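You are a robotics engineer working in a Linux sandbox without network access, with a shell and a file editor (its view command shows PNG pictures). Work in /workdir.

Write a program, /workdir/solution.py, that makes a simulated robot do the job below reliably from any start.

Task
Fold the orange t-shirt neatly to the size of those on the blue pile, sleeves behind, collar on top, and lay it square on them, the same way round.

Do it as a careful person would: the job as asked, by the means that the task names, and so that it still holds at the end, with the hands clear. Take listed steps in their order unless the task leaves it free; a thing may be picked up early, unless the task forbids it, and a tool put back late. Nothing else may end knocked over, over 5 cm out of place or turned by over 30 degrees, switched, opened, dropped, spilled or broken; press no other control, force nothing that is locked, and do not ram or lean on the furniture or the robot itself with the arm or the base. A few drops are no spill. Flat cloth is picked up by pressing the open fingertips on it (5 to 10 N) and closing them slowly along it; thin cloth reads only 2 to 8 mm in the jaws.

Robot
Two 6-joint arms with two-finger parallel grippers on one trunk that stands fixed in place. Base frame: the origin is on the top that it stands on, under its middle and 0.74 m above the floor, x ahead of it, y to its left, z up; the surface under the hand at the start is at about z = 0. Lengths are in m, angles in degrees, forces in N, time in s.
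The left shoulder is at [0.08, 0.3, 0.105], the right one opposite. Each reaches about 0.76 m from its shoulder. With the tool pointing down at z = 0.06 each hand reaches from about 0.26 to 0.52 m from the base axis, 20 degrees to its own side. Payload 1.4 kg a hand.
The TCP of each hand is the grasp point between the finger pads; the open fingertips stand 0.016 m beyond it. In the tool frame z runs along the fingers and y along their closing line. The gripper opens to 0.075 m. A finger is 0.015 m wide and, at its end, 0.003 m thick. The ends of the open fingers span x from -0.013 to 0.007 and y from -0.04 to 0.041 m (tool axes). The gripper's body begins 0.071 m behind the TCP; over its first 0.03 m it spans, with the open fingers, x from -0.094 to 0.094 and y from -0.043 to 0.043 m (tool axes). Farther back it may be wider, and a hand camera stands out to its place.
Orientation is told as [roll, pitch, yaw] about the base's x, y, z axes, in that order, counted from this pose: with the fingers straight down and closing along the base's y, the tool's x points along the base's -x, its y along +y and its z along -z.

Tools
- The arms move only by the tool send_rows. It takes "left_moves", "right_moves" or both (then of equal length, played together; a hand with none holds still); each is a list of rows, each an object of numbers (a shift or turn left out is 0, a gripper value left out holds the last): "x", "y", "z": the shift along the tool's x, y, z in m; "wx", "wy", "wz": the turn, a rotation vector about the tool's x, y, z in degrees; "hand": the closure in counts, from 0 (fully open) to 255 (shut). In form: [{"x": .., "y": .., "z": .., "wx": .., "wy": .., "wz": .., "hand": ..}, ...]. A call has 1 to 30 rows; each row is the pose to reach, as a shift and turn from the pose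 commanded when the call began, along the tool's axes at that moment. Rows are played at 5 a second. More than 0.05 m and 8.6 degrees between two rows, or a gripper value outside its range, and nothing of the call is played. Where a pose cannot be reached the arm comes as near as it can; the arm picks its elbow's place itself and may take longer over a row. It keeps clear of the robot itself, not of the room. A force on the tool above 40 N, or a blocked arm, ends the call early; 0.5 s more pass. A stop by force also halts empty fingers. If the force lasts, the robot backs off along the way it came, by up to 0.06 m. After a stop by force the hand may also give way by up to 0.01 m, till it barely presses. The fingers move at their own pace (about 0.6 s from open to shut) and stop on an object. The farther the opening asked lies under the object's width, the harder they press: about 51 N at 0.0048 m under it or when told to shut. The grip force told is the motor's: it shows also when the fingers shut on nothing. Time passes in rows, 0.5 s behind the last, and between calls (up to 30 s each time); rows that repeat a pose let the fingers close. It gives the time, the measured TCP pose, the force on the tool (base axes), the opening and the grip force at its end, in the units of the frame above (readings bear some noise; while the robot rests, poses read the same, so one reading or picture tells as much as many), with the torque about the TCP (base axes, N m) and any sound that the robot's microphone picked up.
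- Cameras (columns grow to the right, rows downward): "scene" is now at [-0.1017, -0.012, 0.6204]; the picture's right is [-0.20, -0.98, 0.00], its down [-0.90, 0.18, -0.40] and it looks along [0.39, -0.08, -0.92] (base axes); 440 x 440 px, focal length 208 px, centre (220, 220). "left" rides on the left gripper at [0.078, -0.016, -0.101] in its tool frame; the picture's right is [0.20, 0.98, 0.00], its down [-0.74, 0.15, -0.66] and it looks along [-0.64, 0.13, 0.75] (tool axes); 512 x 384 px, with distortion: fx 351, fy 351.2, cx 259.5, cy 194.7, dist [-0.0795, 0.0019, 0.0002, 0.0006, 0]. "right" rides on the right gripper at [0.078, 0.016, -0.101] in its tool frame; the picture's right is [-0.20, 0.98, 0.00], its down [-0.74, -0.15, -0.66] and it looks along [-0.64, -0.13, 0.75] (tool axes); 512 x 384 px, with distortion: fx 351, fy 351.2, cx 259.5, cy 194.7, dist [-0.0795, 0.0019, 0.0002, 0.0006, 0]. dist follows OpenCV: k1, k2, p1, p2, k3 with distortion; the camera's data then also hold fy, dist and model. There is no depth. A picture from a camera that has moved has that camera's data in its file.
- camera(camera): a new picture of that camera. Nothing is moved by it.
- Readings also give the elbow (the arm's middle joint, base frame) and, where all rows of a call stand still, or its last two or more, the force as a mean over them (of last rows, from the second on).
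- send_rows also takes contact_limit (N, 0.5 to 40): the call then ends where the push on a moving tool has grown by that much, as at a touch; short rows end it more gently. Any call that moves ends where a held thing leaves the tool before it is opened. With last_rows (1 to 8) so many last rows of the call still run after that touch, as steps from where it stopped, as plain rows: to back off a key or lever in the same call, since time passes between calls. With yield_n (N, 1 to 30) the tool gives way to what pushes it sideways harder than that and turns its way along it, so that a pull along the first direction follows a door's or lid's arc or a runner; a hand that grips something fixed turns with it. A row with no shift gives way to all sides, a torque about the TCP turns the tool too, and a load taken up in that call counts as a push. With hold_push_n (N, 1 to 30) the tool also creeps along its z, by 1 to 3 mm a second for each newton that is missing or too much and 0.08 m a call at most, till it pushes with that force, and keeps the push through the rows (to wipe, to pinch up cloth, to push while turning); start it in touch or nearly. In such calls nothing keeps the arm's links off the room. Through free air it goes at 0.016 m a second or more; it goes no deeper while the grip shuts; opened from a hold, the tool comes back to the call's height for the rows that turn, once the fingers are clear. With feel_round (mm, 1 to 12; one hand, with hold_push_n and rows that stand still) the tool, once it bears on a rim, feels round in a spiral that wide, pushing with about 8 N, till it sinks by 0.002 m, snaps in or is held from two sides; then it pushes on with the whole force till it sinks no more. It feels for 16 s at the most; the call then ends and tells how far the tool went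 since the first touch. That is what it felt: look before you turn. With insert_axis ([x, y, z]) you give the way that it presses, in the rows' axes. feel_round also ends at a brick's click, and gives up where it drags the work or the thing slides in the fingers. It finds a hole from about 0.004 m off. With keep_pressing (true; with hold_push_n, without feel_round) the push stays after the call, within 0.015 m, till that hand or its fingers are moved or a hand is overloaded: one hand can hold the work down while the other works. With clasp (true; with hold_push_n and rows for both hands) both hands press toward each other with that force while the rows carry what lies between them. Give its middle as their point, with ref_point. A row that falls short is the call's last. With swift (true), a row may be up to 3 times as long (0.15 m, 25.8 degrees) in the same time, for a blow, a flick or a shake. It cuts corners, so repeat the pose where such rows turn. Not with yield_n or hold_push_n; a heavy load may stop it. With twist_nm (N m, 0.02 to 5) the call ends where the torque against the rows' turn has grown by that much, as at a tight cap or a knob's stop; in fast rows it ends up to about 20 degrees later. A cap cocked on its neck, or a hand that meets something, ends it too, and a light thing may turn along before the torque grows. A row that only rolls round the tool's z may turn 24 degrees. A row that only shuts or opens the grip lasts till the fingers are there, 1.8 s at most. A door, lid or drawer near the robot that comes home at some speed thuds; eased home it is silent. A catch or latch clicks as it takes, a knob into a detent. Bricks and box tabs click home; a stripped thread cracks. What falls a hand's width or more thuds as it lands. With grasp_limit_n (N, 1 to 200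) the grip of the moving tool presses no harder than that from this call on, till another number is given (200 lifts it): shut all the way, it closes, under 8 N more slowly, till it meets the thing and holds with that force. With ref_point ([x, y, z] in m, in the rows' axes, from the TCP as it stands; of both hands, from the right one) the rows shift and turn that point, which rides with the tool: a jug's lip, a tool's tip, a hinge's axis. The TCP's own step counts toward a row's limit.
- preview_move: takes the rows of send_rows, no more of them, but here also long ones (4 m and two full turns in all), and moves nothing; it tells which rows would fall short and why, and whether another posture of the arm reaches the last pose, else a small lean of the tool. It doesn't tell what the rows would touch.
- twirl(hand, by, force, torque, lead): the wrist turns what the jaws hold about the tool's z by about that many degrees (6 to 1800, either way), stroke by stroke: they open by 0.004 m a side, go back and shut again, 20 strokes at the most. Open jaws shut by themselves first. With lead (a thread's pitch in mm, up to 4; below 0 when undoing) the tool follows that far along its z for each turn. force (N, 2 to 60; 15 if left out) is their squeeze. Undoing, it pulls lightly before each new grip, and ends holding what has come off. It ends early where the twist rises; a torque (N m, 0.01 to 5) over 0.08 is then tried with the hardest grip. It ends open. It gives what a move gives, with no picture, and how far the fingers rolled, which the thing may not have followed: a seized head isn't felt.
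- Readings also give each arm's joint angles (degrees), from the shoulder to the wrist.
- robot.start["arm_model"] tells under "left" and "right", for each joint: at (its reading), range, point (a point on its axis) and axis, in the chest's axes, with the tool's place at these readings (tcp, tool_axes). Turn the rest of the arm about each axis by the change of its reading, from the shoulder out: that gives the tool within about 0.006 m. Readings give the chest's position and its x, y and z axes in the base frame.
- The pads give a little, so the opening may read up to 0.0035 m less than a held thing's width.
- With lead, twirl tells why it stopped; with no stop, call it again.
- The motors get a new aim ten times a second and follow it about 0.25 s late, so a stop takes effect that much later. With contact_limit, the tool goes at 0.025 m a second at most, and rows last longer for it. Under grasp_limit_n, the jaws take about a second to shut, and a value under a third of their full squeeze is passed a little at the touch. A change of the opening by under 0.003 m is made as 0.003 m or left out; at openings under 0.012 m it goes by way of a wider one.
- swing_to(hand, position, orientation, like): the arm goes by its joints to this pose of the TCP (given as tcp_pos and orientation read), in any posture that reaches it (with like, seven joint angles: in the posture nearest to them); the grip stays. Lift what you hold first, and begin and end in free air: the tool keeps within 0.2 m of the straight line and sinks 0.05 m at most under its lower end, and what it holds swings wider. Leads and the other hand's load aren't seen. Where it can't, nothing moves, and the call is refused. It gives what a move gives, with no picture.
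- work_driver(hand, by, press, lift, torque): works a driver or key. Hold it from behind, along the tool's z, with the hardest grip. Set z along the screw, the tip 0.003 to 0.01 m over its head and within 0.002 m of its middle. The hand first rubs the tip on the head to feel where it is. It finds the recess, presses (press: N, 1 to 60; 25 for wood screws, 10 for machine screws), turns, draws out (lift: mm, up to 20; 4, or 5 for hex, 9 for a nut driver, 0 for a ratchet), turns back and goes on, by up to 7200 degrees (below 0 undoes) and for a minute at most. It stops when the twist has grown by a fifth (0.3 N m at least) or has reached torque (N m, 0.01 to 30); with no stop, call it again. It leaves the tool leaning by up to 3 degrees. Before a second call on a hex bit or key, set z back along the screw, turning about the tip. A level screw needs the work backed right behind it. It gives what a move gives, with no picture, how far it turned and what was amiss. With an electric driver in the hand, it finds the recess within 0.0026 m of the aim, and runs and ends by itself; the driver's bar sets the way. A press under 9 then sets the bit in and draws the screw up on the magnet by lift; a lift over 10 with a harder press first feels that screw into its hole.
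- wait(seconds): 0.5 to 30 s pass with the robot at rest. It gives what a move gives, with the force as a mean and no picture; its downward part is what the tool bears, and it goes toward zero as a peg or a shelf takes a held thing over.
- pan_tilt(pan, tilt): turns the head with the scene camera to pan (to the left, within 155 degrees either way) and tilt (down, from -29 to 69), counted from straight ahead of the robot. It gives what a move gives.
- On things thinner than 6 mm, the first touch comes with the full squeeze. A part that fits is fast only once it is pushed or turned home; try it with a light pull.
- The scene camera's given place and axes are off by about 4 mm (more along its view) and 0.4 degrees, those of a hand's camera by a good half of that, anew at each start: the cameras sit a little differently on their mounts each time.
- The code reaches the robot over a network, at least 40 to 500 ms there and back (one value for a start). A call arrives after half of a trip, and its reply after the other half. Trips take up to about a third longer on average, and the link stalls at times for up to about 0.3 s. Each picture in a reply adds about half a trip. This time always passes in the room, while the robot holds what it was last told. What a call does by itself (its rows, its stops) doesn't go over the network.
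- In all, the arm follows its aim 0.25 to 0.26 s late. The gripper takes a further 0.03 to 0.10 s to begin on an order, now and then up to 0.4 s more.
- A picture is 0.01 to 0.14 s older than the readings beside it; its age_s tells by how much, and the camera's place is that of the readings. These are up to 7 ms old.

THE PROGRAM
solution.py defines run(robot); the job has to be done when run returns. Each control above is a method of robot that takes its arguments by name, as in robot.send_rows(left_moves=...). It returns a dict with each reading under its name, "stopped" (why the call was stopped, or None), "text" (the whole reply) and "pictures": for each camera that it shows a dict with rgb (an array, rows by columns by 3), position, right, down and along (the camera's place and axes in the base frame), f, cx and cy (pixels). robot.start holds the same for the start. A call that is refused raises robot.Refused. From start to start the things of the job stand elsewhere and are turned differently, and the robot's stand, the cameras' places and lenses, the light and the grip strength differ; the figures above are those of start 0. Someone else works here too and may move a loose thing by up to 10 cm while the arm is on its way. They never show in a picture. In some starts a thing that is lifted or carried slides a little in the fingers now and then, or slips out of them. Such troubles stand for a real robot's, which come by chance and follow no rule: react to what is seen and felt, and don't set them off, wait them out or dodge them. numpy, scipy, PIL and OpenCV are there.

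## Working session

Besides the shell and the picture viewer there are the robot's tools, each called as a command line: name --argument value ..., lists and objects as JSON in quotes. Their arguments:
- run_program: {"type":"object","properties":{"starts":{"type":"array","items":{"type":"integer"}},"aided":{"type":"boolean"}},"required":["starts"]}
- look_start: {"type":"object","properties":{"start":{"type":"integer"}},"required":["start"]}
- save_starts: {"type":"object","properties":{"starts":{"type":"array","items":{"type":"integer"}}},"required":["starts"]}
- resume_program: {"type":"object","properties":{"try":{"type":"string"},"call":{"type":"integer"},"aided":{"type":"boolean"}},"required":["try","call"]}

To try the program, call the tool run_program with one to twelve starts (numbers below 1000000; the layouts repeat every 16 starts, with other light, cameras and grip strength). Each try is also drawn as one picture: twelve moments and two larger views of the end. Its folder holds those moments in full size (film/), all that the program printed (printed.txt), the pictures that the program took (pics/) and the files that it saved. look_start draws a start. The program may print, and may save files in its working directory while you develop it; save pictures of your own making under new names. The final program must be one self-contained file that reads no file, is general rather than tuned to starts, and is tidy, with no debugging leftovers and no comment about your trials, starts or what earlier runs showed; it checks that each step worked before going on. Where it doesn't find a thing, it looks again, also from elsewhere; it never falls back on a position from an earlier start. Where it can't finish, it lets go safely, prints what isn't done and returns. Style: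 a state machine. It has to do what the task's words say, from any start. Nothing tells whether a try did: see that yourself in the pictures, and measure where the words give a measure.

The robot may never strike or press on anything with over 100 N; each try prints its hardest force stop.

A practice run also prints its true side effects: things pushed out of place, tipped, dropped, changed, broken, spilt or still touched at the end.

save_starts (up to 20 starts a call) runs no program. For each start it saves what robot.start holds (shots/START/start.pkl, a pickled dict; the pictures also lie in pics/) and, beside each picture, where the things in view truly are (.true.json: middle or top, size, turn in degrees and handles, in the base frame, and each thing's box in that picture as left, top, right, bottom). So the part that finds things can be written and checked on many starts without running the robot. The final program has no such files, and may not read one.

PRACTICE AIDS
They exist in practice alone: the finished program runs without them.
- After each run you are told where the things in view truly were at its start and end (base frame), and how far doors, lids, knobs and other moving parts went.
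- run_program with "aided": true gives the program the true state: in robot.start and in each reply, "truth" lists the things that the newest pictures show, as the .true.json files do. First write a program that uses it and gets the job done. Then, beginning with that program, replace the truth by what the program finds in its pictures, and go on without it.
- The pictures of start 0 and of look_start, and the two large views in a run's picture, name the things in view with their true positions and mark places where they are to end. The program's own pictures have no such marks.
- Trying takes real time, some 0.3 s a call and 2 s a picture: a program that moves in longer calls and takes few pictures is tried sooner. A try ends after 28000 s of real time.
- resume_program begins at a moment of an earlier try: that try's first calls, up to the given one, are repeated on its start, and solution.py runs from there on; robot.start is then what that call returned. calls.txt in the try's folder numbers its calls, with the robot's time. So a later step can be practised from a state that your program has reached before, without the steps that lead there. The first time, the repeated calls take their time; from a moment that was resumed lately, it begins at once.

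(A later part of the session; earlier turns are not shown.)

```bash
cd /workdir; cat src/f_job.py
```

```text
# ---------------------------------------------------------------- the job

HEAD_POSES = ((0, 55), (30, 55), (-30, 55), (0, 38))
CORNER_BITE = 0.028
HEAP_AREA = 0.042
FLAT_SCORE, FOLD_SCORE = 0.97, 0.8          # metres of outline that fit: on a flat shirt, and enough for the first fold
SIDE_HOLD_SCORE, AGAIN_SCORE = 0.76, 0.85   # enough for a hold by one side, and for the same kind of hold once more
STRIP_SIZE = (0.39, 0.46), (0.152, 0.2)     # lengths and widths that are good enough
LOOSE_SIZE = (0.205, 0.256), (0.154, 0.205)  # of the packet on the table; carrying it makes it a little wider
PACKET_SIZE = (0.205, 0.252), (0.165, 0.213)
CURLED_LENGTH = 0.215                       # a shorter packet may have its collar curled back
EDGE_MISS, COLLAR_ASIDE = 0.023, 0.03       # at most this far from the pile's edges, and from the packet's middle
MOST_LANDING_ERROR = np.array([0.02, 0.02, 0.08])
MOST_LAYS, MOST_SLIDES, MOST_CARRIES, MOST_ADJUSTMENTS, MOST_TROUBLES = 60, 3, 3, 3, 24
LAYS_PER_ROUND = 8                          # a new start from the heap takes about this many


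class Take:
    """A way to take the shirt up: the state that does it, the grips, and where the shirt is then laid."""

    def __init__(self, state, grips, lay, patch, hold=None, trusts=None):
        self.state, self.grips, self.lay, self.patch, self.hold, self.trusts = state, grips, lay, patch, hold, trusts
        self.spots = [grip.spot for grip in grips.values()]

    def feasible(self, hands):
        line = self.spots[0] - self.spots[-1]
        turn = self.lay.slant - heading(-left_of(line)) if line.any() else 0.0
        try:
            choose_frames(hands, self.grips, self.lay.ends(np.linalg.norm(line)), turn)
        except Trouble:
            return False
        return True

    def repeats(self, missed):
        return any(len(old) == len(self.spots) and np.abs(np.subtract(old, self.spots)).max() < 0.02 for old in missed)


def kind_of(hold):
    return next((kind for kind in (TOP_HOLDS, HEM_HOLDS, SIDE_HOLDS) if hold in kind), None)


class Job:
    """The state machine: each state is a method that does one step and returns the next state."""

    def __init__(self, robot):
        self.robot, self.table = robot, Table()
        self.hands = Hands(robot, self.table)
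        self.head = self.planner = self.picture = self.shirt = self.take = self.packet = self.way = None
        self.floor = 0.0                    # the height of what the shirt lies on
        self.down = None                    # the way from collar to hem, where the last step tells it
        self.missed = []                    # spots at which the cloth, as it lies now, could not be pinched
        self.ends = []                      # where the hands last let go, and how surely each held a corner
        self.fold_error = 0.0               # how much too far out the first fold has come to lie at the shoulder
        self.strip_width = STRIP_WIDTH
        self.landing_error = np.zeros(3)    # how far along, aside and round from its aim the packet has come to lie
        self.holds_used, self.troubled = [], []
        self.lays = self.slides = self.carries = 0
        self.resume = self.assess

    # ---- looking

    def look(self):
        """A top view of the shirt with the hands out of the way; the head turns till shirt and pile are both seen."""
        park(self.hands)
        for head in HEAD_POSES:
            if head != self.head:
                self.robot.pan_tilt(pan=head[0], tilt=head[1])
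                self.head = head
            self.take_picture()
            cloth = MAP_XY[orange_patch(top_view(self.picture, self.table.pile_top))]
            if self.table.pile is not None and len(cloth) * CELL ** 2 > 0.005:
                if self.planner is None or np.linalg.norm(self.table.pile.centre - self.planner.pile.centre) > 0.02:
                    self.planner, pile = Planner(self.hands), self.table.pile
                    self.robot.note("pile", pile.centre.round(3), np.degrees(heading(pile.axis)).round(), pile.length, pile.width, self.table.far, self.table.edge, self.table.room)  # DBG
                self.floor = self.table.floor(cloth.mean(0))
                return top_view(self.picture, self.floor + CLOTH_TOP)
        raise Trouble("the shirt or the pile is not to be seen")

    def take_picture(self):
        self.picture, table = self.hands.picture("scene"), self.table
        if table.pile is None:
            measure_table(table, self.picture)
            table.pile = find_pile(self.picture, table.pile_top)
        else:
            table.pile = track_pile(self.picture, table.pile, table.pile_top)

    def goal(self, error=(0, 0, 0)):
        """The packet's place on the pile, less this error; its axis points away from the collar."""
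        goal = self.packet.moved(self.table.pile.centre, -self.table.pile.axis)
        return goal.moved(goal.point(-error[0], -error[1]), direction(heading(goal.axis) - error[2]))

    # ---- getting the shirt flat

    def assess(self):
        """Chooses the best thing to do with the shirt as it lies, of those that the arms can do."""
        view = self.look()
        self.shirt = Shirt(view, self.table, self.down)
        if self.shirt.score < 0.55 and self.down is not None:
            self.shirt, self.down = Shirt(view, self.table), None
        shirt = self.shirt  # DBG
        self.robot.note("FIT %.2f up %d exp %d" % (shirt.score, shirt.face_up, self.down is not None), [float(round(shirt.shows(uv, 0.05), 2)) for uv in HANDLES], "hem %.2f" % shirt.shows([0, SHIRT_LENGTH], 0.15, 0.022))  # DBG
        self.lays, self.slides, self.carries = self.lays + 1, 0, 0
        if self.lays > MOST_LAYS:
            return self.give_up
        handles, doubts = self.open_handles()
        for self.take in itertools.chain(self.takes_to_fold(handles, doubts), self.takes_to_turn(handles, doubts), self.takes_to_spread()):
            if not self.take.repeats(self.missed) and self.take.feasible(self.hands):
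                save_top(self.robot, view, "%s%s_%.2f%s" % (self.take.state.__name__[:4], "" if self.take.hold is None else "%d%d" % self.take.hold, shirt.score, "U" if shirt.face_up else "D"), self.take.spots, [shirt.point(SHIRT_OUTLINE)] if shirt.score > 0.55 else [])  # DBG
                return self.take.state
        self.missed = []
        raise Trouble("no hand can get at the shirt")

    def open_handles(self):
        """Grips for the shoulders, hem corners and sleeves, and how much it tells against each that it doesn't lie open."""
        shirt, corners, handles, doubts = self.shirt, corners_of(self.shirt.patch), {}, {}
        hem_open = shirt.shows([0, SHIRT_LENGTH], 0.15, within=0.022 if shirt.score < FOLD_SCORE else 0.036)
        for k, uv in enumerate(HANDLES):
            if not corners or shirt.score < (0.55 if self.down is not None else 0.6 if k in HEMS else 0.66):
                continue
            if k in SHOULDERS:
                spots = shirt.point(uv + np.outer(np.arange(0, 0.05, 0.005), [0, 1]))
                covered = (sample(shirt.depth, spots) > 0.012) & (self.table.inside(spots) > 0.01)
                grip = Grip(spots[covered.argmax()], shirt.down)
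                doubt = 6 * (0.8 - shirt.shows(uv, 0.045)) if covered.any() else BARRED
            else:
                grips = [Grip(tip + CORNER_BITE * inward, inward) for tip, inward, _ in corners]
                astray = [np.linalg.norm(grip.spot - shirt.point(uv)) for grip in grips]
                grip = grips[np.argmin(astray)]
                doubt = max(100 * (min(astray) - 0.04), 8 * (0.5 - hem_open)) if k in HEMS else 100 * (min(astray) - 0.06)
            if doubt <= np.clip(15 * (shirt.score - 0.68), 0, 3.5):
                handles[k], doubts[k] = grip, max(doubt, 0)
        return handles, doubts

    def takes_to_fold(self, handles, doubts):
        shirt, planner, nearer = self.shirt, self.planner, self.fold_error + (STRIP_WIDTH - self.strip_width) / 2
        shoulder, sleeve = np.array([FOLD_HOLD[0] - [nearer, 0], SLEEVE_HOLD]) * [planner.first_side, 1]
        hem = HEMS[planner.first_side > 0]
        leniency = 0.02 * self.lays
        self.robot.note("fold? hem", doubts.get(hem), "shoulder %.2f sleeve %.2f" % (shirt.shows(shoulder, 0.06), shirt.shows(sleeve, 0.08, within=0.025)))  # DBG
        if (shirt.face_up and shirt.score > FOLD_SCORE and doubts.get(hem, BARRED) <= leniency
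                and min(shirt.shows(shoulder, 0.06), shirt.shows(sleeve, 0.08, within=0.025)) > 0.75 - leniency):
            grips = planner.by_hand([Grip(shirt.point(shoulder), shirt.across, opening=0.04, slack=15, border=False), handles[hem]])
            if planner.pair_cost(*(grip.spot for grip in grips)) < 3 + 5 * leniency:
                yield Take(self.fold_first_side, dict(zip(SIDES, grips)), planner.fold_lay, shirt.patch)

    def takes_to_turn(self, handles, doubts):
        """Two of the handles, those first that lead to the first fold soonest and haven't just been tried."""
        costs, score, used = {}, self.shirt.score, self.holds_used
        for hold, to_go in self.planner.to_go.items():
            in_a_row = len(list(itertools.takewhile(lambda old: kind_of(old) == kind_of(hold), used[::-1])))
            too_rumpled = hold in SIDE_HOLDS and score < SIDE_HOLD_SCORE and used
            if set(hold) <= set(handles) and in_a_row < (2 if score > AGAIN_SCORE else 1) and not too_rumpled:
                costs[hold] = to_go + self.planner.pair_cost(*(handles[k].spot for k in hold)) + sum(doubts[k] for k in hold)
                costs[hold] += 14 * max(0, FLAT_SCORE - score) * (hold in SIDE_HOLDS) + 0.8 * used[-8:].count(hold)
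                costs[hold] += 3 * bool(in_a_row and (hold not in SIDE_HOLDS or hold == used[-1]))
        self.robot.note("holds", {k: float(c.round(1)) for k, c in costs.items() if c < BARRED}, "doubts", {k: round(float(c), 1) for k, c in doubts.items()})  # DBG
        for hold in sorted(costs, key=costs.get):
            if costs[hold] < BARRED:
                yield Take(self.turn_over, {side: handles[k] for side, k in zip(SIDES, hold)}, self.planner.best_lay[hold],
                           self.shirt.patch, hold=hold)

    def takes_to_spread(self):
        """Two points far apart that are likely corners of the shirt, or else one that a hand can get."""
        heaped = self.shirt.patch.sum() * CELL ** 2 < HEAP_AREA
        patch = orange_patch(top_view(self.picture, self.floor + HEAP_TOP)) if heaped else self.shirt.patch
        tips, inwards, sharpness = map(np.array, zip(*corners_of(patch)))
        bite, opening, rise = (0.035, 0.065, 0.002) if heaped else (CORNER_BITE, 0.048, 0.0)
        grips = [Grip(spot, inward, opening, floor=self.table.floor(spot) + rise) for spot, inward in zip(tips + bite * inwards, inwards)]
        hung = distance_to_segment(tips, self.ends[0][0], self.ends[-1][0] + 1e-6) if self.ends else np.ones(len(tips))
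        trusts, fresh = 0.3 * sharpness + 0.7 * hung / hung.max(), np.ones(len(tips), bool)
        for end, trust in self.ends:
            held = np.linalg.norm(tips - end, axis=1) < 0.06
            trusts[held], fresh[held] = trust * (0.8 + 0.2 * sharpness[held]), False
        merits = {}
        for i, j in itertools.permutations(range(len(grips)), 2):
            span = np.linalg.norm(grips[i].spot - grips[j].spot)
            if span > 0.12 and (fresh[i] or fresh[j]):
                merits[("left", i), ("right", j)] = (trusts[i] + trusts[j] + min(span, 0.45)
                                                     - 0.5 * self.planner.pair_cost(grips[i].spot, grips[j].spot))
        for side, k in itertools.product(SIDES, range(len(grips))):
            merits[(side, k),] = trusts[k] - 2 - 0.3 * sample(self.planner.pinching[side], grips[k].spot)
        for picks in sorted(merits, key=merits.get, reverse=True):
            yield Take(self.spread, {side: grips[k] for side, k in picks}, self.planner.usual_lay, None if heaped else patch,
                       trusts=[trusts[k] for _, k in picks])

    def pick_up(self):
        self.missed.append(self.take.spots)
        pinch(self.hands, self.take.grips, self.take.patch)
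        self.ends, self.missed, self.down = [], [], None
        return Held(self.hands, tuple(self.take.grips))

    def spread(self):
        """Hangs the cloth up by two of its corners and lays it out."""
        held = self.pick_up()
        held.hang(self.take.lay, 0.43, 0.04)
        wide, depth = held.span > 0.455, loose_depth(held.span)
        lay, held.span = self.planner.loose_lay(held.span)
        held.lay_down(lay, depth)
        let_go(self.hands, held.sides)
        self.ends = [(lay.ends(held.span)[side], trust * (0.95 if wide else 0.55)) for side, trust in zip(held.sides, self.take.trusts)]
        self.holds_used.append(None)
        return self.assess

    def turn_over(self):
        """Hangs the shirt up by two of its handles and lays it down flat."""
        lay, points = self.take.lay, HANDLES[list(self.take.hold)]
        held = self.pick_up()
        self.holds_used.append(self.take.hold)
        held.hang(lay, hanging_depth(points), 0.015)
        held.lay_down(lay, hanging_depth(points))
        let_go(self.hands, SIDES)
        self.ends, self.down = [(end, 0.6) for end in lay.ends(held.span).values()], lay.way(points, [0, 1])
        return self.assess

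    # ---- folding

    def fold_first_side(self):
        """Hangs the shirt up by the first fold's line and lays it face down, that side on its back."""
        lay, hold = self.take.lay, self.planner.fold_hold
        held = self.pick_up()
        self.holds_used = []
        held.hang(lay, hanging_depth(hold), 0.008)
        held.lay_down(lay, hanging_depth(hold))
        self.down, hem_hand = lay.way(hold, [0, 1]), other(self.planner.collar_hand)
        fold_over(self.hands, lay.way(hold, [-self.planner.first_side, 0]), {hem_hand: HEM_HOLD[0] - self.strip_width / 2 - 0.004})
        let_go(self.hands, SIDES)
        return self.fold_second_side

    def fold_second_side(self):
        """Takes the far sleeve and hem corner and turns that side over."""
        view, planner = self.look(), self.planner
        shirt, mirror = Shirt(view, self.table, self.down, face_up=False), [planner.first_side, 1]
        u, v = (shirt.own(outline_of(shirt.patch)) * mirror).T
        on_edge, ends = (u > 0.04) & (v > 0.06) & (v < 0.39), np.array([0.05, 0.41])
        edge = np.polyval(np.polyfit(v[on_edge], u[on_edge], 1), ends) if on_edge.sum() > 50 else 0 * ends
        line = shirt.point(np.c_[edge - edge.mean() / 2 - 0.75 * self.strip_width, ends] * mirror)
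        sleeve, hem = np.argmax(-u - (v > 0.22)), np.argmax(v - u)
        spots = shirt.point(np.array([[u[sleeve] + 0.028, v[sleeve]], [u[hem] + 0.02, v[hem] - 0.014]]) * mirror)
        self.robot.note("FOLD1 fit %.2f" % shirt.score, "edge", edge.round(3), "sleeve %.3f %.3f hem %.3f %.3f" % (u[sleeve], v[sleeve], u[hem], v[hem]))  # DBG
        save_top(self.robot, view, "second_%.2f" % shirt.score, spots, [shirt.point(SHIRT_OUTLINE), line])  # DBG
        errors = edge - self.strip_width / 2 - FOLD_BULGE
        if (shirt.score < 0.72 or not -0.18 < u[hem] < -0.13 or v[hem] < 0.39
                or shirt.shows(SLEEVE_HOLD * [-planner.first_side, 1], 0.07, within=0.015) < 0.75):
            return self.assess
        if (np.abs(errors) > [0.02, 0.03]).any():
            self.fold_error = np.clip(self.fold_error + 0.5 * errors[0], -0.012, 0.012)
            return self.assess
        self.down, inward, across = shirt.down, planner.first_side * shirt.across, left_of(unit(line[1] - line[0]))
        grips = {side: Grip(spot, inward, opening=0.04, slack=45) for side, spot in zip(SIDES, planner.by_hand(spots))}
        choose_frames(self.hands, grips, {side: grip.spot + STRIP_WIDTH * inward for side, grip in grips.items()})
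        reach = {side: abs((grip.spot - line[0]) @ across) for side, grip in grips.items()}
        pinch(self.hands, grips, shirt.patch)
        fold_over(self.hands, inward, reach)
        let_go(self.hands, SIDES)
        return self.fold_across

    def fold_across(self):
        """Takes the strip's shoulders and carries them back to its hem, which brings the collar on top."""
        view = self.look()
        strip = Folded(self.picture, [0.008], -self.down)
        self.robot.note("STRIP", strip.centre.round(3), np.degrees(heading(strip.axis)).round(), "%.3f x %.3f fill %.2f over %.3f" % (strip.length, strip.width, strip.fill, strip.overhang))  # DBG
        save_top(self.robot, view, "strip", [], [strip.corners()[[0, 1, 2, 3, 0]]])  # DBG
        if not strip.neat(*STRIP_SIZE):
            return self.assess
        self.down = -strip.axis
        grips, ends, rolls, frames = choose_crossing(self.hands, self.planner, strip)
        spots = np.array([grips[side].spot for side in SIDES])
        goals = sight_goals(self.hands, trial_paths(ends[:, 1], frames, self.down), strip.patch)
        pinch(self.hands, grips, strip.patch)
        errors = np.stack([[grips[side].spot for side in SIDES] - spots, goals - ends[:, 1]], 1)
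        ways = (cross_paths(grips, ends + shifts + nearer * strip.axis, rolls, frames)
                for shifts in (errors, errors * [[0], [1]], errors - errors.mean(0), 0) for nearer in (0, 0.02, 0.04))
        self.hands.follow(self.hands.first_open(ways), step=0.035)
        let_go(self.hands, SIDES, gap=0.035)
        return self.smooth

    def smooth(self):
        """Strokes the upper half toward the collar, which may have curled back."""
        view = self.look()
        packet = find_packet(self.picture, 0.0, -self.down)
        self.robot.note("CROSSED %.3f x %.3f fill %.2f over %.3f" % (packet.length, packet.width, packet.fill, packet.overhang))  # DBG
        save_top(self.robot, view, "crossed", [], [packet.corners()[[0, 1, 2, 3, 0]]])  # DBG
        if packet.length > CURLED_LENGTH:
            return self.inspect
        start, end = (packet.point(packet.length / 2 - way, 0) for way in (0.125, 0.255))
        side = min(SIDES, key=lambda side: sample(self.planner.reach[side], np.array([start, end])).sum())
        grip = Grip(start, left_of(packet.axis), opening=0.055, slack=10, border=False)
        choose_frames(self.hands, {side: grip}, {side: end})
        stroke(self.hands, side, grip, end, 0.0, 0.008)
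        return self.inspect

    # ---- laying it on the pile

    def inspect(self):
        """Measures the packet where it lies: the job is done, or it has to be moved, or folded anew."""
        view = self.look()
        self.packet = packet = find_packet(self.picture, self.floor, -self.down)
        self.down, pile = -packet.axis, self.table.pile
        miss = np.abs(pile.own(packet.corners()) - pile.own(pile.corners()[[2, 3, 0, 1]])).max()
        self.robot.note("PACKET %.3f x %.3f fill %.2f over %.3f" % (packet.length, packet.width, packet.fill, packet.overhang), "print", print_shows(view, orange_patch(view)), "miss %.3f" % miss, "off", self.goal().own(packet.centre).round(3), "turn %.0f" % np.degrees(nearest_turn(heading(packet.axis) - heading(-pile.axis), 0)))  # DBG
        save_top(self.robot, top_view(self.picture, self.floor + 0.014), "packet", [], [packet.corners()[[0, 1, 2, 3, 0]], pile.corners()[[0, 1, 2, 3, 0]]])  # DBG
        self.robot.note("COLLAR %.3f" % collar_aside(view, packet))  # DBG
        neat = (packet.neat(*(PACKET_SIZE if self.floor else LOOSE_SIZE)) and print_shows(view, orange_patch(view))
                and collar_aside(view, packet) < COLLAR_ASIDE)
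        if self.floor:
            return self.finish if neat and miss < EDGE_MISS else self.learn
        if neat and self.carries < MOST_CARRIES:
            self.way = choose_carry(self.hands, self.planner, packet, self.goal(self.landing_error), self.slides < MOST_SLIDES)
            return self.carry if isinstance(self.way, Carry) else self.slide
        self.down = None
        return self.assess

    def learn(self):
        """The packet has not come to lie well enough on the pile: the next one is folded and aimed to make up for it."""
        packet, goal = self.packet, self.goal()
        if packet.fill > 0.88:
            error = np.r_[goal.own(packet.centre), nearest_turn(heading(packet.axis) - heading(goal.axis), 0)]
            self.landing_error = np.clip(self.landing_error + 0.6 * error, -MOST_LANDING_ERROR, MOST_LANDING_ERROR)
            self.strip_width = np.clip(self.strip_width - 0.4 * (packet.width - PILE_SIZE[1]), LEAST_STRIP_WIDTH, STRIP_WIDTH + 0.008)
        self.robot.note("LEARN", self.landing_error.round(3), self.strip_width)  # DBG
        self.down = None
        return self.assess if self.lays < MOST_LAYS - LAYS_PER_ROUND else self.give_up

    def slide(self):
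        """Slides the packet over the table to where both hands can take it up well."""
        slide, self.slides = self.way, self.slides + 1
        stroke(self.hands, slide.side, slide.grip, slide.place.centre, slide.turn, -0.008)
        self.down = -slide.place.axis
        return self.inspect

    def carry(self):
        """Carries the packet onto the pile, and sets it right there, as the scene camera sees it, before it lets go."""
        carry, goal = self.way, self.goal()
        pinch(self.hands, carry.grips, self.packet.patch, PACKET_LEVELS)
        self.carries, self.down = self.carries + 1, -goal.axis
        carry.bring()
        for _ in range(MOST_ADJUSTMENTS):
            picture = self.hands.picture("scene")
            seen = seen_on_pile(picture, arm_pixels(picture, self.hands), goal, self.table.pile_top)
            self.robot.note("SEEN", seen and (goal.own(seen.centre).round(3), "%.0f" % np.degrees(nearest_turn(heading(seen.axis) - heading(goal.axis), 0)))); true_pose(self.robot)  # DBG
            if seen is None or np.abs(seen.corners() - goal.corners()).max() < 0.012 or not carry.adjust(seen, goal):
                break
        let_go(self.hands, SIDES, gap=0.035)
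        return self.inspect

    # ---- endings and troubles

    def finish(self):
        print("The shirt is folded and lies square on the pile.")

    def after_trouble(self, state):
        """The state to go to when this one has failed; the later steps are tried again if the cloth still allows it."""
        self.troubled.append((state, self.lays))
        if state == self.give_up:
            return None
        if state != self.recover:
            again = {self.fold_second_side: state, self.fold_across: state, self.smooth: state, self.slide: self.inspect,
                     self.carry: self.inspect, self.inspect: self.inspect}
            self.resume = again.get(state, self.assess) if self.troubled.count(self.troubled[-1]) < 3 else self.assess
        return self.recover if len(self.troubled) < MOST_TROUBLES else self.give_up

    def recover(self):
        self.put_down()
        return self.resume

    def give_up(self):
        print("Not done: the shirt does not lie neatly folded on the pile.")
        self.put_down()
        park(self.hands)

    def put_down(self):
        """Lays down what the hands hold and opens them."""
        hands = self.hands
        holding = tuple(side for side in SIDES if hands.holds(side))
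        height = max((hands.tip(side)[2] for side in holding), default=0)
        try:
            if height > 0.2:
                park(hands, [side for side in SIDES if side not in holding])
                held = Held(hands, holding)
                lay, held.span = self.planner.loose_lay(held.span)
                held.lay_down(lay, np.clip(height - HANG_CLEAR, 0.3, 0.42))
            elif holding:
                spots = {side: hands.tip(side)[:2] for side in holding}
                hands.follow({side: [(at(spot, self.table.floor(spot) + 0.025), None, None)] for side, spot in spots.items()})
        finally:
            hands.follow({side: [(hands.tip(side) + [0, 0, 0.003], None, FULL_OPENING)] * 3 for side in SIDES})


def run(robot):
    robot = Spy(robot)  # DBG
    job = Job(robot)
    state = job.assess
    while state is not None:
        robot.note("STATE", state.__name__)  # DBG
        if robot.clock > TIME_CAP and state == job.assess: print("CAP"); break  # DBG
        try:
            state = state()
        except (Trouble, robot.r.Refused) as trouble:
            robot.note("TROUBLE", trouble)  # DBG
            print(f"{state.__name__}: {trouble}")
            state = job.after_trouble(state)
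        except Exception:  # DBG
            robot.note("EXC", traceback.format_exc()); print("EXC"); break  # DBG
```

```bash
cd /workdir; cat src/e_plan.py src/e_tocarry.py
```

```text
# ---------------------------------------------------------------- where to take the shirt and where to lay it

BARRED = 20.0
SHOULDER_HOLD, HEM_HOLD, SLEEVE_HOLD = np.array([[0.12, 0.06], [0.14, 0.405], [0.223, 0.112]])
HANDLES = np.array([SHOULDER_HOLD, SHOULDER_HOLD * [-1, 1], HEM_HOLD * [-1, 1], HEM_HOLD, SLEEVE_HOLD, SLEEVE_HOLD * [-1, 1]])
SHOULDERS, HEMS, SLEEVES = (0, 1), (2, 3), (4, 5)
TOP_HOLDS, HEM_HOLDS, SIDE_HOLDS = [(0, 1), (1, 0), (4, 5), (5, 4)], [(2, 3), (3, 2)], [(0, 3), (3, 0), (1, 2), (2, 1)]
HOLDS = TOP_HOLDS + HEM_HOLDS + SIDE_HOLDS                              # the left hand's handle, then the right one's
STRIP_WIDTH, LEAST_STRIP_WIDTH = 0.163, 0.155                           # between the two long folds
FOLD_HOLD = np.array([[STRIP_WIDTH / 2 + 0.005, 0.05], HEM_HOLD])       # the shoulder on the first fold's line, and the hem
SLEEVE_END, HEM_CORNER = np.array([0.245, 0.113]), np.array([0.16, 0.413])
FOLD_BULGE = np.array([0.002, 0.009])                                   # that fold's edge beyond its line at shoulder and hem
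STRIP_BITE = np.array([0.045, 0.021])                                   # from the strip's end and side to a shoulder's grip
SHOULDER_SIGNS = (-1, 1), (1, -1)                                       # the strip's sides that the two hands may take
POST_MARGIN = 0.155                                                     # between the head's post and those grips
ADVANCES = np.arange(-0.02, 0.26, 0.03)                                 # how far the shoulders may be drawn forward
SHIRT_SPOTS = np.vstack([SHIRT_RIM[::4], SHIRT_MIDDLE + 0.55 * (SHIRT_RIM[::8] - SHIRT_MIDDLE)])
ROBOT_FEET = [Oblong((0.06, y), (0, 1), 0.21, 0.1) for y in (0.3, -0.3)] + [Oblong((0.01, 0), (0, 1), 0.1, 0.1)]


class Lay:
    """Where the hands end when they lay cloth down; it then lies beyond them, toward slant. May hold arrays."""

    def __init__(self, middle, slant):
        self.middle, self.slant = middle, slant

    def __getitem__(self, index):
        return Lay(self.middle[index], self.slant[index])

    def place(self, spots):
        """From (to the left along the hands' line, out from it) to the table."""
        out = direction(self.slant)[..., None, :]
        return self.middle[..., None, :] + spots[:, :1] * left_of(out) + spots[:, 1:] * out

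    def ends(self, span):
        return dict(zip(SIDES, self.place(np.array([[span / 2, 0], [-span / 2, 0]]))))

    def way(self, hold, uv):
        """Where a direction on the shirt will point when it is laid down from this hold."""
        return unit(np.subtract(*self.place(as_held(hold, np.array([uv, [0, 0]]))[0])))


def as_held(hold, uv):
    """Points of the shirt in a lay's terms when it is held at these two points; and whether it then lies face up."""
    middle, line = hold.mean(0), unit(hold[0] - hold[1])
    sense = np.sign(left_of(line) @ (SHIRT_MIDDLE - middle))
    return (uv - middle) @ np.c_[line, sense * left_of(line)], sense > 0


def hanging_depth(hold):
    return as_held(hold, SHIRT_OUTLINE)[0][:, 1].max()


def loose_depth(span):
    """How far down cloth may hang that is held at two unknown points this far apart."""
    return np.clip(0.59 - 0.55 * span, 0.32, 0.43)


def shoulders_of(strip, signs):
    return np.array([strip.point(strip.length / 2 - STRIP_BITE[0], sign * (strip.width / 2 - STRIP_BITE[1])) for sign in signs])


def shoulder_grips(strip, signs):
    return {side: Grip(spot, -direction(heading(strip.axis) + sign * np.radians(18)), opening=0.042, slack=18)
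            for side, sign, spot in zip(SIDES, signs, shoulders_of(strip, signs))}


class Planner:
    """Knows what each place on the table costs, and the cheapest way from any hold on the shirt to its first fold."""

    def __init__(self, hands):
        table = hands.table
        self.hands, self.table, self.pile = hands, table, table.pile
        self.inside = table.inside(MAP_XY)
        self.clear = np.minimum.reduce([thing.distance(MAP_XY) for thing in ROBOT_FEET + [table.pile]])
        self.reach, self.pinching, self.landing = {}, {}, {}
        for side in SIDES:
            self.reach[side], some_way = self._reach(side)
            awkward = BARRED * (self.clear < 0.03) + 10 * np.maximum(0, 0.06 - self.clear) + 40 * np.maximum(0, 0.1 - MAP_XY[..., 0])
            awkward += 25 * np.maximum(0, 0.25 - np.linalg.norm(MAP_XY - ARM_BASE[other(side)], axis=-1))
            self.pinching[side] = self.reach[side] + awkward + BARRED * (self.inside < 0) + 20 * np.maximum(0, 0.04 - self.inside)
            self.landing[side] = some_way + awkward + 40 * np.maximum(0, 0.02 - self.inside)
        self.lying = 25 * np.clip(1 - self.clear / 0.025, 0, 1) + 4 * np.clip(-self.inside / 0.05 + 0.2, 0, 3)
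        x, y, slant = np.meshgrid(np.arange(0.12, 0.42, 0.015), np.arange(-0.3, 0.31, 0.015),
                                  np.radians(np.arange(-70, 71, 7)))
        self.lays = Lay(np.c_[x.ravel(), y.ravel()], slant.ravel())
        self.collar_hand = "left" if table.pile.centre[1] > 0 else "right"
        self.first_side = SIGN[self.collar_hand]
        self.fold_hold = self.by_hand(FOLD_HOLD * [self.first_side, 1])
        self.fold_lay, self.usual_lay = self._fold_lay(), self.loose_lay(0.34)[0]
        self.to_go, self.best_lay = self._routes()

    def by_hand(self, shoulder_and_hem):
        """The two in the order left hand, right hand."""
        return shoulder_and_hem[::self.first_side]

    def _reach(self, side):
        """Costs by how far the tool has to lean to get down at each place: turned any way, and turned as suits it best."""
        stride = 10
        angles = np.radians(np.stack(np.meshgrid((0, -90, 90), np.arange(-130, -39, 9), (-25, 0, 25),
                                                 indexing="ij"), -1)[..., [1, 2, 0]].reshape(3, -1, 3))
        spots = at(MAP_XY[stride // 2::stride, stride // 2::stride], 0.0)
        near = np.linalg.norm(spots[..., :2] - ARM_BASE[side], axis=-1) < 0.7
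        tips, angles = np.broadcast_arrays(spots[near][:, None, None], angles)
        frames = wrist_frame(side, tips, angles)
        lean = np.where(self.table.usable(side, tips, frames), np.arccos(-frames[..., 2, 2].clip(-1, 1)), 9).min(-1)
        costs = np.full((2, *near.shape), BARRED)
        costs[:, near] = np.minimum(BARRED, [0.8 * (lean[:, 0] ** 2 + lean[:, 1:].min(-1) ** 2), 1.6 * lean.min(-1) ** 2])
        costs += 10 * np.maximum(0, np.linalg.norm(spots[..., :2] - ARM_BASE[side], axis=-1) - 0.5)
        return [cv2.resize(layer, MAP_SHAPE[::-1]) for layer in costs]

    def pair_cost(self, left, right):
        slant = heading(-left_of(left - right))
        return (sample(self.pinching["left"], left) + sample(self.pinching["right"], right)
                + 0.2 * slant ** 2 + BARRED * (np.abs(slant) > np.radians(100)))

    def lay_costs(self, span, depth, spots):
        """For each lay: the hands' reach at both ends of their way, and the room that the cloth finds."""
        costs = sample(self.lying, self.lays.place(spots)).mean(-1) + 0.15 * self.lays.slant ** 2
        for side, sign in SIGN.items():
            end, top = np.moveaxis(self.lays.place(np.array([[sign * span / 2, 0], [sign * span / 2, depth + SWING_OUT]])), 1, 0)
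            stretch = np.hypot(np.linalg.norm(top - ARM_BASE[side], axis=-1) - SHOULDER[0], depth + HANG_CLEAR - SHOULDER[1])
            costs += 0.7 * sample(self.landing[side], end) + 30 * np.maximum(0, stretch - 0.715)
            costs += 60 * np.maximum(0, sign * top[:, 1] + 0.07 - self.table.room[side])
            costs += 30 * np.maximum(0, 0.27 - np.linalg.norm(top - ARM_BASE[side], axis=-1))
        return costs

    def _hold_costs(self, hold):
        spots = as_held(hold, SHIRT_SPOTS)[0]
        spots[:, 1] = np.abs(spots[:, 1])
        return self.lay_costs(np.linalg.norm(hold[0] - hold[1]), hanging_depth(hold), spots)

    def _placed(self, hold, uv):
        return np.moveaxis(self.lays.place(as_held(hold, uv)[0]), 1, 0)

    def loose_lay(self, span):
        """The lay for cloth of unknown shape, with its far corners on the table and in reach, and the span for it."""
        options = []
        for used in np.linspace(span, min(span, 0.34), 5):
            spots = np.array([[along * min(used, 0.55 - 0.7 * out), out] for along in np.linspace(-0.54, 0.54, 7) for out in (0, 0.1, 0.2, 0.3)])
            far = self.lays.place(spots[3::4])
            costs = np.minimum(*(sample(self.reach[side], far) for side in SIDES)).clip(0, 2).mean(-1)
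            costs += self.lay_costs(used, loose_depth(span), spots) + 12 * (span - used)
            costs += 0.7 * np.minimum(3, self.pair_cost(*np.moveaxis(self.lays.place(np.array([[used / 2, 0], [-used / 2, 0]])), 1, 0)))
            options.append((costs.min(), self.lays[costs.argmin()], used))
        return min(options, key=lambda option: option[0])[1:]

    def _fold_lay(self):
        """The first fold's lay leaves the other side in reach, and the shoulders in reach of both hands."""
        hold, second = self.fold_hold, np.array([SLEEVE_END, HEM_CORNER]) * [-self.first_side, 1]
        costs = self._hold_costs(hold)
        for side, spot in zip(SIDES, self._placed(hold, self.by_hand(second))):
            costs += 1.5 * sample(self.reach[side], spot) + 60 * np.maximum(0, 0.025 - sample(self.inside, spot))
        rim = self._placed(hold, SHIRT_OUTLINE[SHIRT_OUTLINE[:, 0] * self.first_side < 0.14])
        costs += 70 * np.maximum(0, 0.045 - self.pile.distance(rim).min(0))
        middle, neck = self._placed(hold, np.array([[0, SHIRT_LENGTH / 2], [0, 0]]))
        strips = Oblong(middle, neck - middle, SHIRT_LENGTH, STRIP_WIDTH + 0.008)
        costs += 40 * np.maximum(0, POST_MARGIN - np.linalg.norm(shoulders_of(strips, (1, -1)) - HEAD_POST[0, :2], axis=-1).min(0))
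        costs += np.min([self.crossing_costs(shoulders_of(strips, signs), strips.axis) for signs in SHOULDER_SIGNS], (0, 1))
        return self.lays[min(costs.argsort()[:600:3], key=lambda k: costs[k] + np.mean([
            self._crowding(strips.moved(middle[k] + shift, strips.axis[k])) for shift in (0.015 * strips.axis[k], [-0.015, 0])]))]

    def _crowding(self, strip):
        """The cost of the two hands' frames at the strip's shoulders."""
        signs = min(SHOULDER_SIGNS, key=lambda signs: self.pair_cost(*shoulders_of(strip, signs)))
        try:
            goals = dict(zip(SIDES, shoulders_of(strip, signs) - 0.15 * strip.axis))
            return choose_frames(self.hands, shoulder_grips(strip, signs), goals, -CROSS_ROLL * np.array(signs))
        except Trouble:
            return 6.0

    def crossing_costs(self, shoulders, axis):
        """For each advance: the cost of the cross fold with the left and the right hand at these shoulders."""
        costs = []
        for advance in ADVANCES:
            goals = shoulders + (advance - CROSS_TRAVEL) * axis
            corners = np.concatenate([goals - 0.04 * axis, goals + 0.18 * axis])
            costs.append(self.pair_cost(*shoulders) + 2 * advance
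                         + sum(sample(self.landing[side], goal) + 25 * np.maximum(0, 0.19 - np.linalg.norm(goal - ARM_BASE[side], axis=-1))
                               for side, goal in zip(SIDES, goals))
                         + 40 * np.maximum(0, 0.06 - self.pile.distance(corners).min(0))
                         + 40 * np.maximum(0, 0.05 - np.minimum(sample(self.clear, corners), sample(self.inside, corners)).min(0)))
        return np.array(costs)

    def _routes(self):
        """For each hold: the cost of getting from it to the first fold, and the lay that leads there."""
        own, onward, folding = [], [], []
        for hold in HOLDS:
            points = HANDLES[list(hold)]
            own.append(1 + self._hold_costs(points))
            handles = self._placed(points, HANDLES)
            onward.append([self.pair_cost(handles[left], handles[right]) + BARRED * (hold in TOP_HOLDS and (left, right) not in HEM_HOLDS)
                           for left, right in HOLDS])
            ready = as_held(points, points)[1] and hold not in TOP_HOLDS and (self.first_side < 0) not in hold
            folding.append(2 * self.pair_cost(*self._placed(points, self.fold_hold)) + (0 if ready else np.inf))
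        to_go = np.full(len(HOLDS), np.inf)
        for _ in range(4):
            totals = np.array(own) + np.minimum(folding, (np.array(onward) + to_go[:, None]).min(1))
            to_go = totals.min(1)
        return dict(zip(HOLDS, to_go)), {hold: self.lays[k] for hold, k in zip(HOLDS, totals.argmin(1))}


def choose_crossing(hands, planner, strip):
    """The best cross fold that the arms can do: grips, each hand's foremost and last point, its roll, its last frame."""
    options = [(cost + 1.5 * (1 - share), signs, advance, share) for signs in SHOULDER_SIGNS for share in (1, 0.5, 0)
               for cost, advance in zip(planner.crossing_costs(shoulders_of(strip, signs), strip.axis), ADVANCES)]
    for _, signs, advance, share in sorted(options, key=lambda option: option[0])[:18]:
        grips, rolls = shoulder_grips(strip, signs), -share * CROSS_ROLL * np.array(signs)
        ends = shoulders_of(strip, signs)[:, None] + np.outer([advance, advance - CROSS_TRAVEL], strip.axis)
        try:
            choose_frames(hands, grips, dict(zip(SIDES, ends[:, 1])), rolls)
            paths = cross_paths(grips, ends, rolls, None)
            rows = hands.plan({side: [grips[side].pose(0, z) for z in (0.12, 0.01)] + paths[side] for side in SIDES})
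        except Trouble:
            hands.robot.note("no way %.1f %.2f" % (_, advance), share, sys.exception())  # DBG
            continue
        frames = {side: rows[side][-1][1] for side in SIDES}
        if hands.can_follow(trial_paths(ends[:, 1], frames, -strip.axis)):
            hands.robot.note("crossing cost %.1f advance %.2f room %.3f" % (_, advance, room_between(*(arm_balls(s, *g.pose(0, 0.01)[:2]) for s, g in grips.items()))), signs, "tilts", [int(np.degrees(np.arccos(-f[2, 2]))) for f in [g.frame for g in grips.values()] + list(frames.values())], "rolls", [int(np.degrees(nearest_turn(heading(frames[s][:, 1]) - heading(grips[s].frame[:, 1]), 0))) for s in SIDES], "q6", [int(np.degrees(solve_arm(s, *r[k][:2])[0][5])) for k in (-len(rows["left"]) // 2 - 2, -1) for s, r in rows.items()])  # DBG
            return grips, ends, rolls, frames
    raise Trouble("the hands cannot fold the strip where it lies")


# ---------------------------------------------------------------- carrying the folded shirt onto the pile

CARRY_BITE = np.array([0.036, 0.026])       # from the packet's closed end and its side to a grip
# The hands' height, how far before their places they come into line, and from where to where behind them the cloth is low.
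# The lower they stay, the better the packet's flaps stay shut; only the highest take it over the pile's top.
CARRIES = np.array([[0.1, 0.22, 0.005, 0.15], [0.15, 0.19, 0.03, 0.11], [0.17, 0.19, 0.025, 0.08], [0.19, 0.19, 0.015, 0.055],
                    [0.245, 0.22, 0.005, 0.02], [0.245, 0.19, 0.005, 0.02]])
LIFT = np.array([[0.05, 0.007, 0], [0.11, 0.022, 10], [0.15, 0.047, 20], [0.19, 0.085, 25], [0.245, 0.12, 25]])     # height, way back, lean
LANDING = np.array([[0.103, 0.135, 22], [0.088, 0.09, 22], [0.063, 0.052, 20], [0.04, 0.026, 15], [0.02, 0.003, 10]])
HOP = np.array([[0.05, 0.015, 15], [0.085, 0.032, 20], [0.05, 0.021, 15], [0.02, 0.003, 10]])
TAUT = 0.014
FAR_RAISE = (0.5, 0.66), (0.0, 0.03)        # by its reach: a hand that has to lean stays higher, to keep off the packet
GATHERED = 0.012                            # the pinch draws the closed end in by this much
MOST_CARRY_ROWS = 68
POSTS = np.array([[0.06, 0.3], [0.06, -0.3], [0.01, 0]])


def closed_corners(packet, goal):
    """Where the hands hold the packet; each takes the corner that suits its reach at the goal."""
    def spots(body, way):
        return {side: body.point(body.length / 2 - CARRY_BITE[0], way * sign * (body.width / 2 - CARRY_BITE[1])) for side, sign in SIGN.items()}

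    return spots(packet, min((1, -1), key=lambda way: max(np.linalg.norm(spot - ARM_BASE[side]) for side, spot in spots(goal, way).items())))


def between(start, end, count):
    """The bodies on the way from one to the other, along a new first axis."""
    t = np.linspace(0, 1, count).reshape(-1, *[1] * max(start.axis.ndim, end.axis.ndim))
    turn = nearest_turn(heading(end.axis) - heading(start.axis), 0)
    return start.moved(start.centre + t * (end.centre - start.centre), direction(heading(start.axis) + t[..., 0] * turn))


def hand_line(spots, axis, back):
    """The line between the two hands as a body with no length, drawn back from these spots."""
    line = spots["left"] - spots["right"]
    ahead = -left_of(line) * np.sign((-left_of(line) * axis).sum(-1, keepdims=True))
    return Oblong((spots["left"] + spots["right"]) / 2 - back * axis, ahead, 0.0, np.linalg.norm(line, axis=-1).mean())


def carrying_costs(planner, places, goal, height, entry, nearest, trail):
    """For each place of the packet: the cost of taking it up there and bringing it into line with the pile."""
    spots = closed_corners(places, goal)
    lines = between(hand_line(spots, places.axis, np.interp(height, *LIFT.T[:2])),
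                    hand_line(closed_corners(goal, goal), goal.axis, entry - GATHERED), 8)
    hanging = np.array([lines.point(-back, across) for back in (nearest, 0.85 * trail) for across in (-0.09, -0.03, 0.03, 0.09)])
    steps = np.diff(lines.point(-trail, 0), axis=0)
    costs = 1.5 * np.linalg.norm(steps, axis=-1).sum(0) + 25 * (height - CARRIES[0, 0]) + 10 * max(0, 0.24 - trail - entry)
    if height < CARRIES[-1, 0]:
        costs += 15 * np.maximum(0, -(steps * lines.axis[1:]).sum(-1)).sum(0)
        costs += 100 * np.maximum(0, 0.005 - planner.pile.distance(hanging)).max((0, 1))
        costs += 20 * np.maximum(0, -sample(planner.clear, hanging)).max((0, 1))
    costs += 60 * np.maximum(0, 0.05 - np.linalg.norm(hanging[..., None, :] - POSTS, axis=-1)).max((0, 1, 3))
    costs += 0.4 * nearest_turn(heading(places.axis) - heading(goal.axis), 0) ** 2
    return costs + planner.pair_cost(spots["left"], spots["right"])


def sliding_costs(planner, packet, places):
    """For each hand and place: the cost of sliding the packet there."""
    ways = between(packet, places, 6)
    rim = np.array([ways.point(*spot)[1:] for spot in packet.own(points_along(packet.corners(), 0.04))])
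    costs = 1 + 2 * np.linalg.norm(places.centre - packet.centre, axis=-1) + 0.3 * nearest_turn(heading(places.axis) - heading(packet.axis), 0) ** 2
    costs += 60 * np.maximum(0, 0.025 - sample(planner.clear, rim)).max((0, 1)) + 40 * np.maximum(0, 0.015 - sample(planner.inside, rim)).max((0, 1))
    return {side: costs + 0.5 * sample(planner.pinching[side], ways.centre).max(0) for side in SIDES}


class Carry:
    """Both hands hold the corners of the packet's closed end up, so that the collar end trails behind them."""

    def __init__(self, hands, packet, goal, height, entry):
        self.hands, self.packet, self.goal, self.height, self.entry = hands, packet, goal, height, entry
        spots = closed_corners(packet, goal)
        self.signs = {side: np.sign(packet.own(spot)[1]) for side, spot in spots.items()}
        self.ends = self._ends(spots)
        options = []
        for flips in itertools.product((-90, 90), repeat=2):
            self.grips = {side: Grip(spot, -direction(heading(packet.axis) + self.signs[side] * np.radians(25)),
                                     opening=0.055, slack=30, thick=True, flips=[flip])
                          for (side, spot), flip in zip(spots.items(), flips)}
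            with contextlib.suppress(Trouble):
                options.append((self._cost(), self.grips))
        if not options:
            raise Trouble("the hands cannot carry the shirt from there")
        self.grips = min(options, key=lambda option: option[0])[1]
        self.ends = self._ends({side: grip.spot for side, grip in self.grips.items()})

    def _ends(self, spots):
        return {side: self.goal.point(*self.packet.own(spot) + [GATHERED, 0]) for side, spot in spots.items()}

    def _cost(self):
        """Of the grips, of the way, and of how far the wrists have to twist the corners."""
        cost = choose_frames(self.hands, self.grips, self.ends, nearest_turn(heading(self.goal.axis) - heading(self.packet.axis), 0))
        paths = self._paths(self._way())
        rows = self.hands.plan({side: [grip.pose(grip.opening, 0.12), grip.pose(grip.opening, 3 * PRESS_Z), grip.pose(0, 3 * PRESS_Z)]
                                + paths[side] for side, grip in self.grips.items()})
        if len(rows["left"]) > MOST_CARRY_ROWS:
            raise Trouble("a wrist would have to turn round on the way")
        twists = [Rotation.from_matrix(rows[side][-1][1].T @ paths[side][-1][1]).magnitude() for side in SIDES]
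        self.hands.robot.note("flips", [g.flips for g in self.grips.values()], "%.2f" % cost, np.degrees(twists).round(), len(rows["left"]))  # DBG
        return cost + np.square(twists).sum() + 0.02 * len(rows["left"])

    def _line(self, back):
        return hand_line({side: grip.spot for side, grip in self.grips.items()}, self.packet.axis, back)

    def _on_pile(self, rows):
        return [(hand_line(self.ends, self.goal.axis, back), self.hands.table.pile_top + z, lean) for z, back, lean in rows]

    def _way(self):
        lift = np.vstack([LIFT[LIFT[:, 0] < self.height], resampled(LIFT, LIFT[:, 0], [self.height])])
        stations = [(self._line(back), z, lean) for z, back, lean in lift]
        last, lean = hand_line(self.ends, self.goal.axis, self.entry), lift[-1, 2]
        way = between(stations[-1][0], last, 6)
        stations += [(last.moved(centre, axis), self.height, lean) for centre, axis in zip(way.centre[1:], way.axis[1:])]
        return stations + [(last, np.clip(self.height, 0.14, 0.18), 22)] + self._on_pile(LANDING)

    def _paths(self, stations):
        """A station gives the hands' line, its height, and how far the fingertips lean toward the collar."""
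        paths = {side: [] for side in SIDES}
        for (line, z, lean), side in itertools.product(stations, SIDES):
            spot = line.point(0, self.signs[side] * (line.width / 2 + TAUT))
            turn = turned(at(left_of(line.axis), 0), np.radians(lean)) @ turned(UPRIGHT, heading(line.axis) - heading(self._line(0).axis))
            raised = np.interp(np.linalg.norm(spot - ARM_BASE[side]), *FAR_RAISE)
            paths[side].append((at(spot, z + raised), turn @ self.grips[side].frame, None))
        return paths

    def _go(self, stations):
        self.hands.follow(self._paths(stations), step=0.035)
        if not all(map(self.hands.holds, SIDES)):
            raise Trouble("the shirt slipped out of the fingers")

    def bring(self):
        """Up, across into line with the pile, and down over its edge, which keeps the cloth in tension."""
        self._go(self._way())

    def adjust(self, seen, goal):
        """Takes most of the packet's weight and lays it down again, moved from where it is seen toward the goal."""
        turn = np.clip(0.7 * nearest_turn(heading(goal.axis) - heading(seen.axis), 0), -0.1, 0.1)
        wanted = seen.moved(goal.point(max(goal.own(seen.centre)[0], 0), 0), direction(heading(seen.axis) + turn))
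        ends = self.ends
        for share in (1, 0.6, 0.3):
            self.ends = {side: end + share * (wanted.point(*seen.own(end)) - end) for side, end in ends.items()}
            if self.hands.can_follow(self._paths(self._on_pile(HOP))):
                self._go(self._on_pile(HOP))
                return True
        return False


class Slide:
    """One hand presses on the packet's middle and takes it along over the table."""

    def __init__(self, hands, side, packet, place):
        self.hands, self.side, self.place = hands, side, place
        self.turn = 1.1 * nearest_turn(heading(place.axis) - heading(packet.axis), 0)
        self.grip = Grip(packet.centre, packet.axis, opening=0.07, border=False)
        choose_frames(hands, {side: self.grip}, {side: place.centre}, self.turn)
        hands.plan({side: [self.grip.pose(0.07, z) for z in (0.12, 0.01)] + brushing(self.grip, place.centre, self.turn, 0.0)})


def choose_carry(hands, planner, packet, goal, may_slide):
    """A carry from where the packet lies, or else a slide to a place that suits a carry better."""
    x, y, turn = (values.ravel() for values in np.meshgrid(
        np.arange(0.12, 0.56, 0.02), np.arange(-0.36, 0.37, 0.02), np.radians(np.arange(-100, 101, 10))))
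    places = packet.moved(np.vstack([packet.centre, np.c_[x, y]]), np.vstack([packet.axis, direction(heading(goal.axis) + turn)]))
    sliding = sliding_costs(planner, packet, places)
    costs = np.array([carrying_costs(planner, places, goal, *how) for how in CARRIES])
    carrying = costs.copy()  # DBG
    costs[:, 1:] += np.minimum(*sliding.values())[1:] + (0 if may_slide else np.inf)
    for _ in range(min(30, np.isfinite(costs).sum())):
        how, k = np.unravel_index(costs.argmin(), costs.shape)
        place, side = packet.moved(places.centre[k], places.axis[k]), min(SIDES, key=lambda side: sliding[side][k])
        try:
            carry = Carry(hands, place, goal, *CARRIES[how, :2])
            hands.robot.note("CARRY", k and side, place.centre.round(3), np.degrees(heading(place.axis)).round(), "z", CARRIES[how], "cost %.1f (carry %.1f, as is %.1f)" % (costs[how, k], carrying[how, k], carrying[:, 0].min()), "tilts", [int(np.degrees(np.arccos(-f[2, 2]))) for f in [g.frame for g in carry.grips.values()]], "tries", _)  # DBG
            return Slide(hands, side, packet, place) if k else carry
        except Trouble as trouble:
            hands.robot.note("no carry", k and side, place.centre.round(3), np.degrees(heading(place.axis)).round(), CARRIES[how], trouble)  # DBG
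            near = (np.linalg.norm(places.centre - place.centre, axis=1) < 0.035) & (places.axis @ place.axis > 0.96)
            costs[how] += np.where(near, np.inf, 0.1)
    raise Trouble("the hands cannot carry the shirt to the pile")
```

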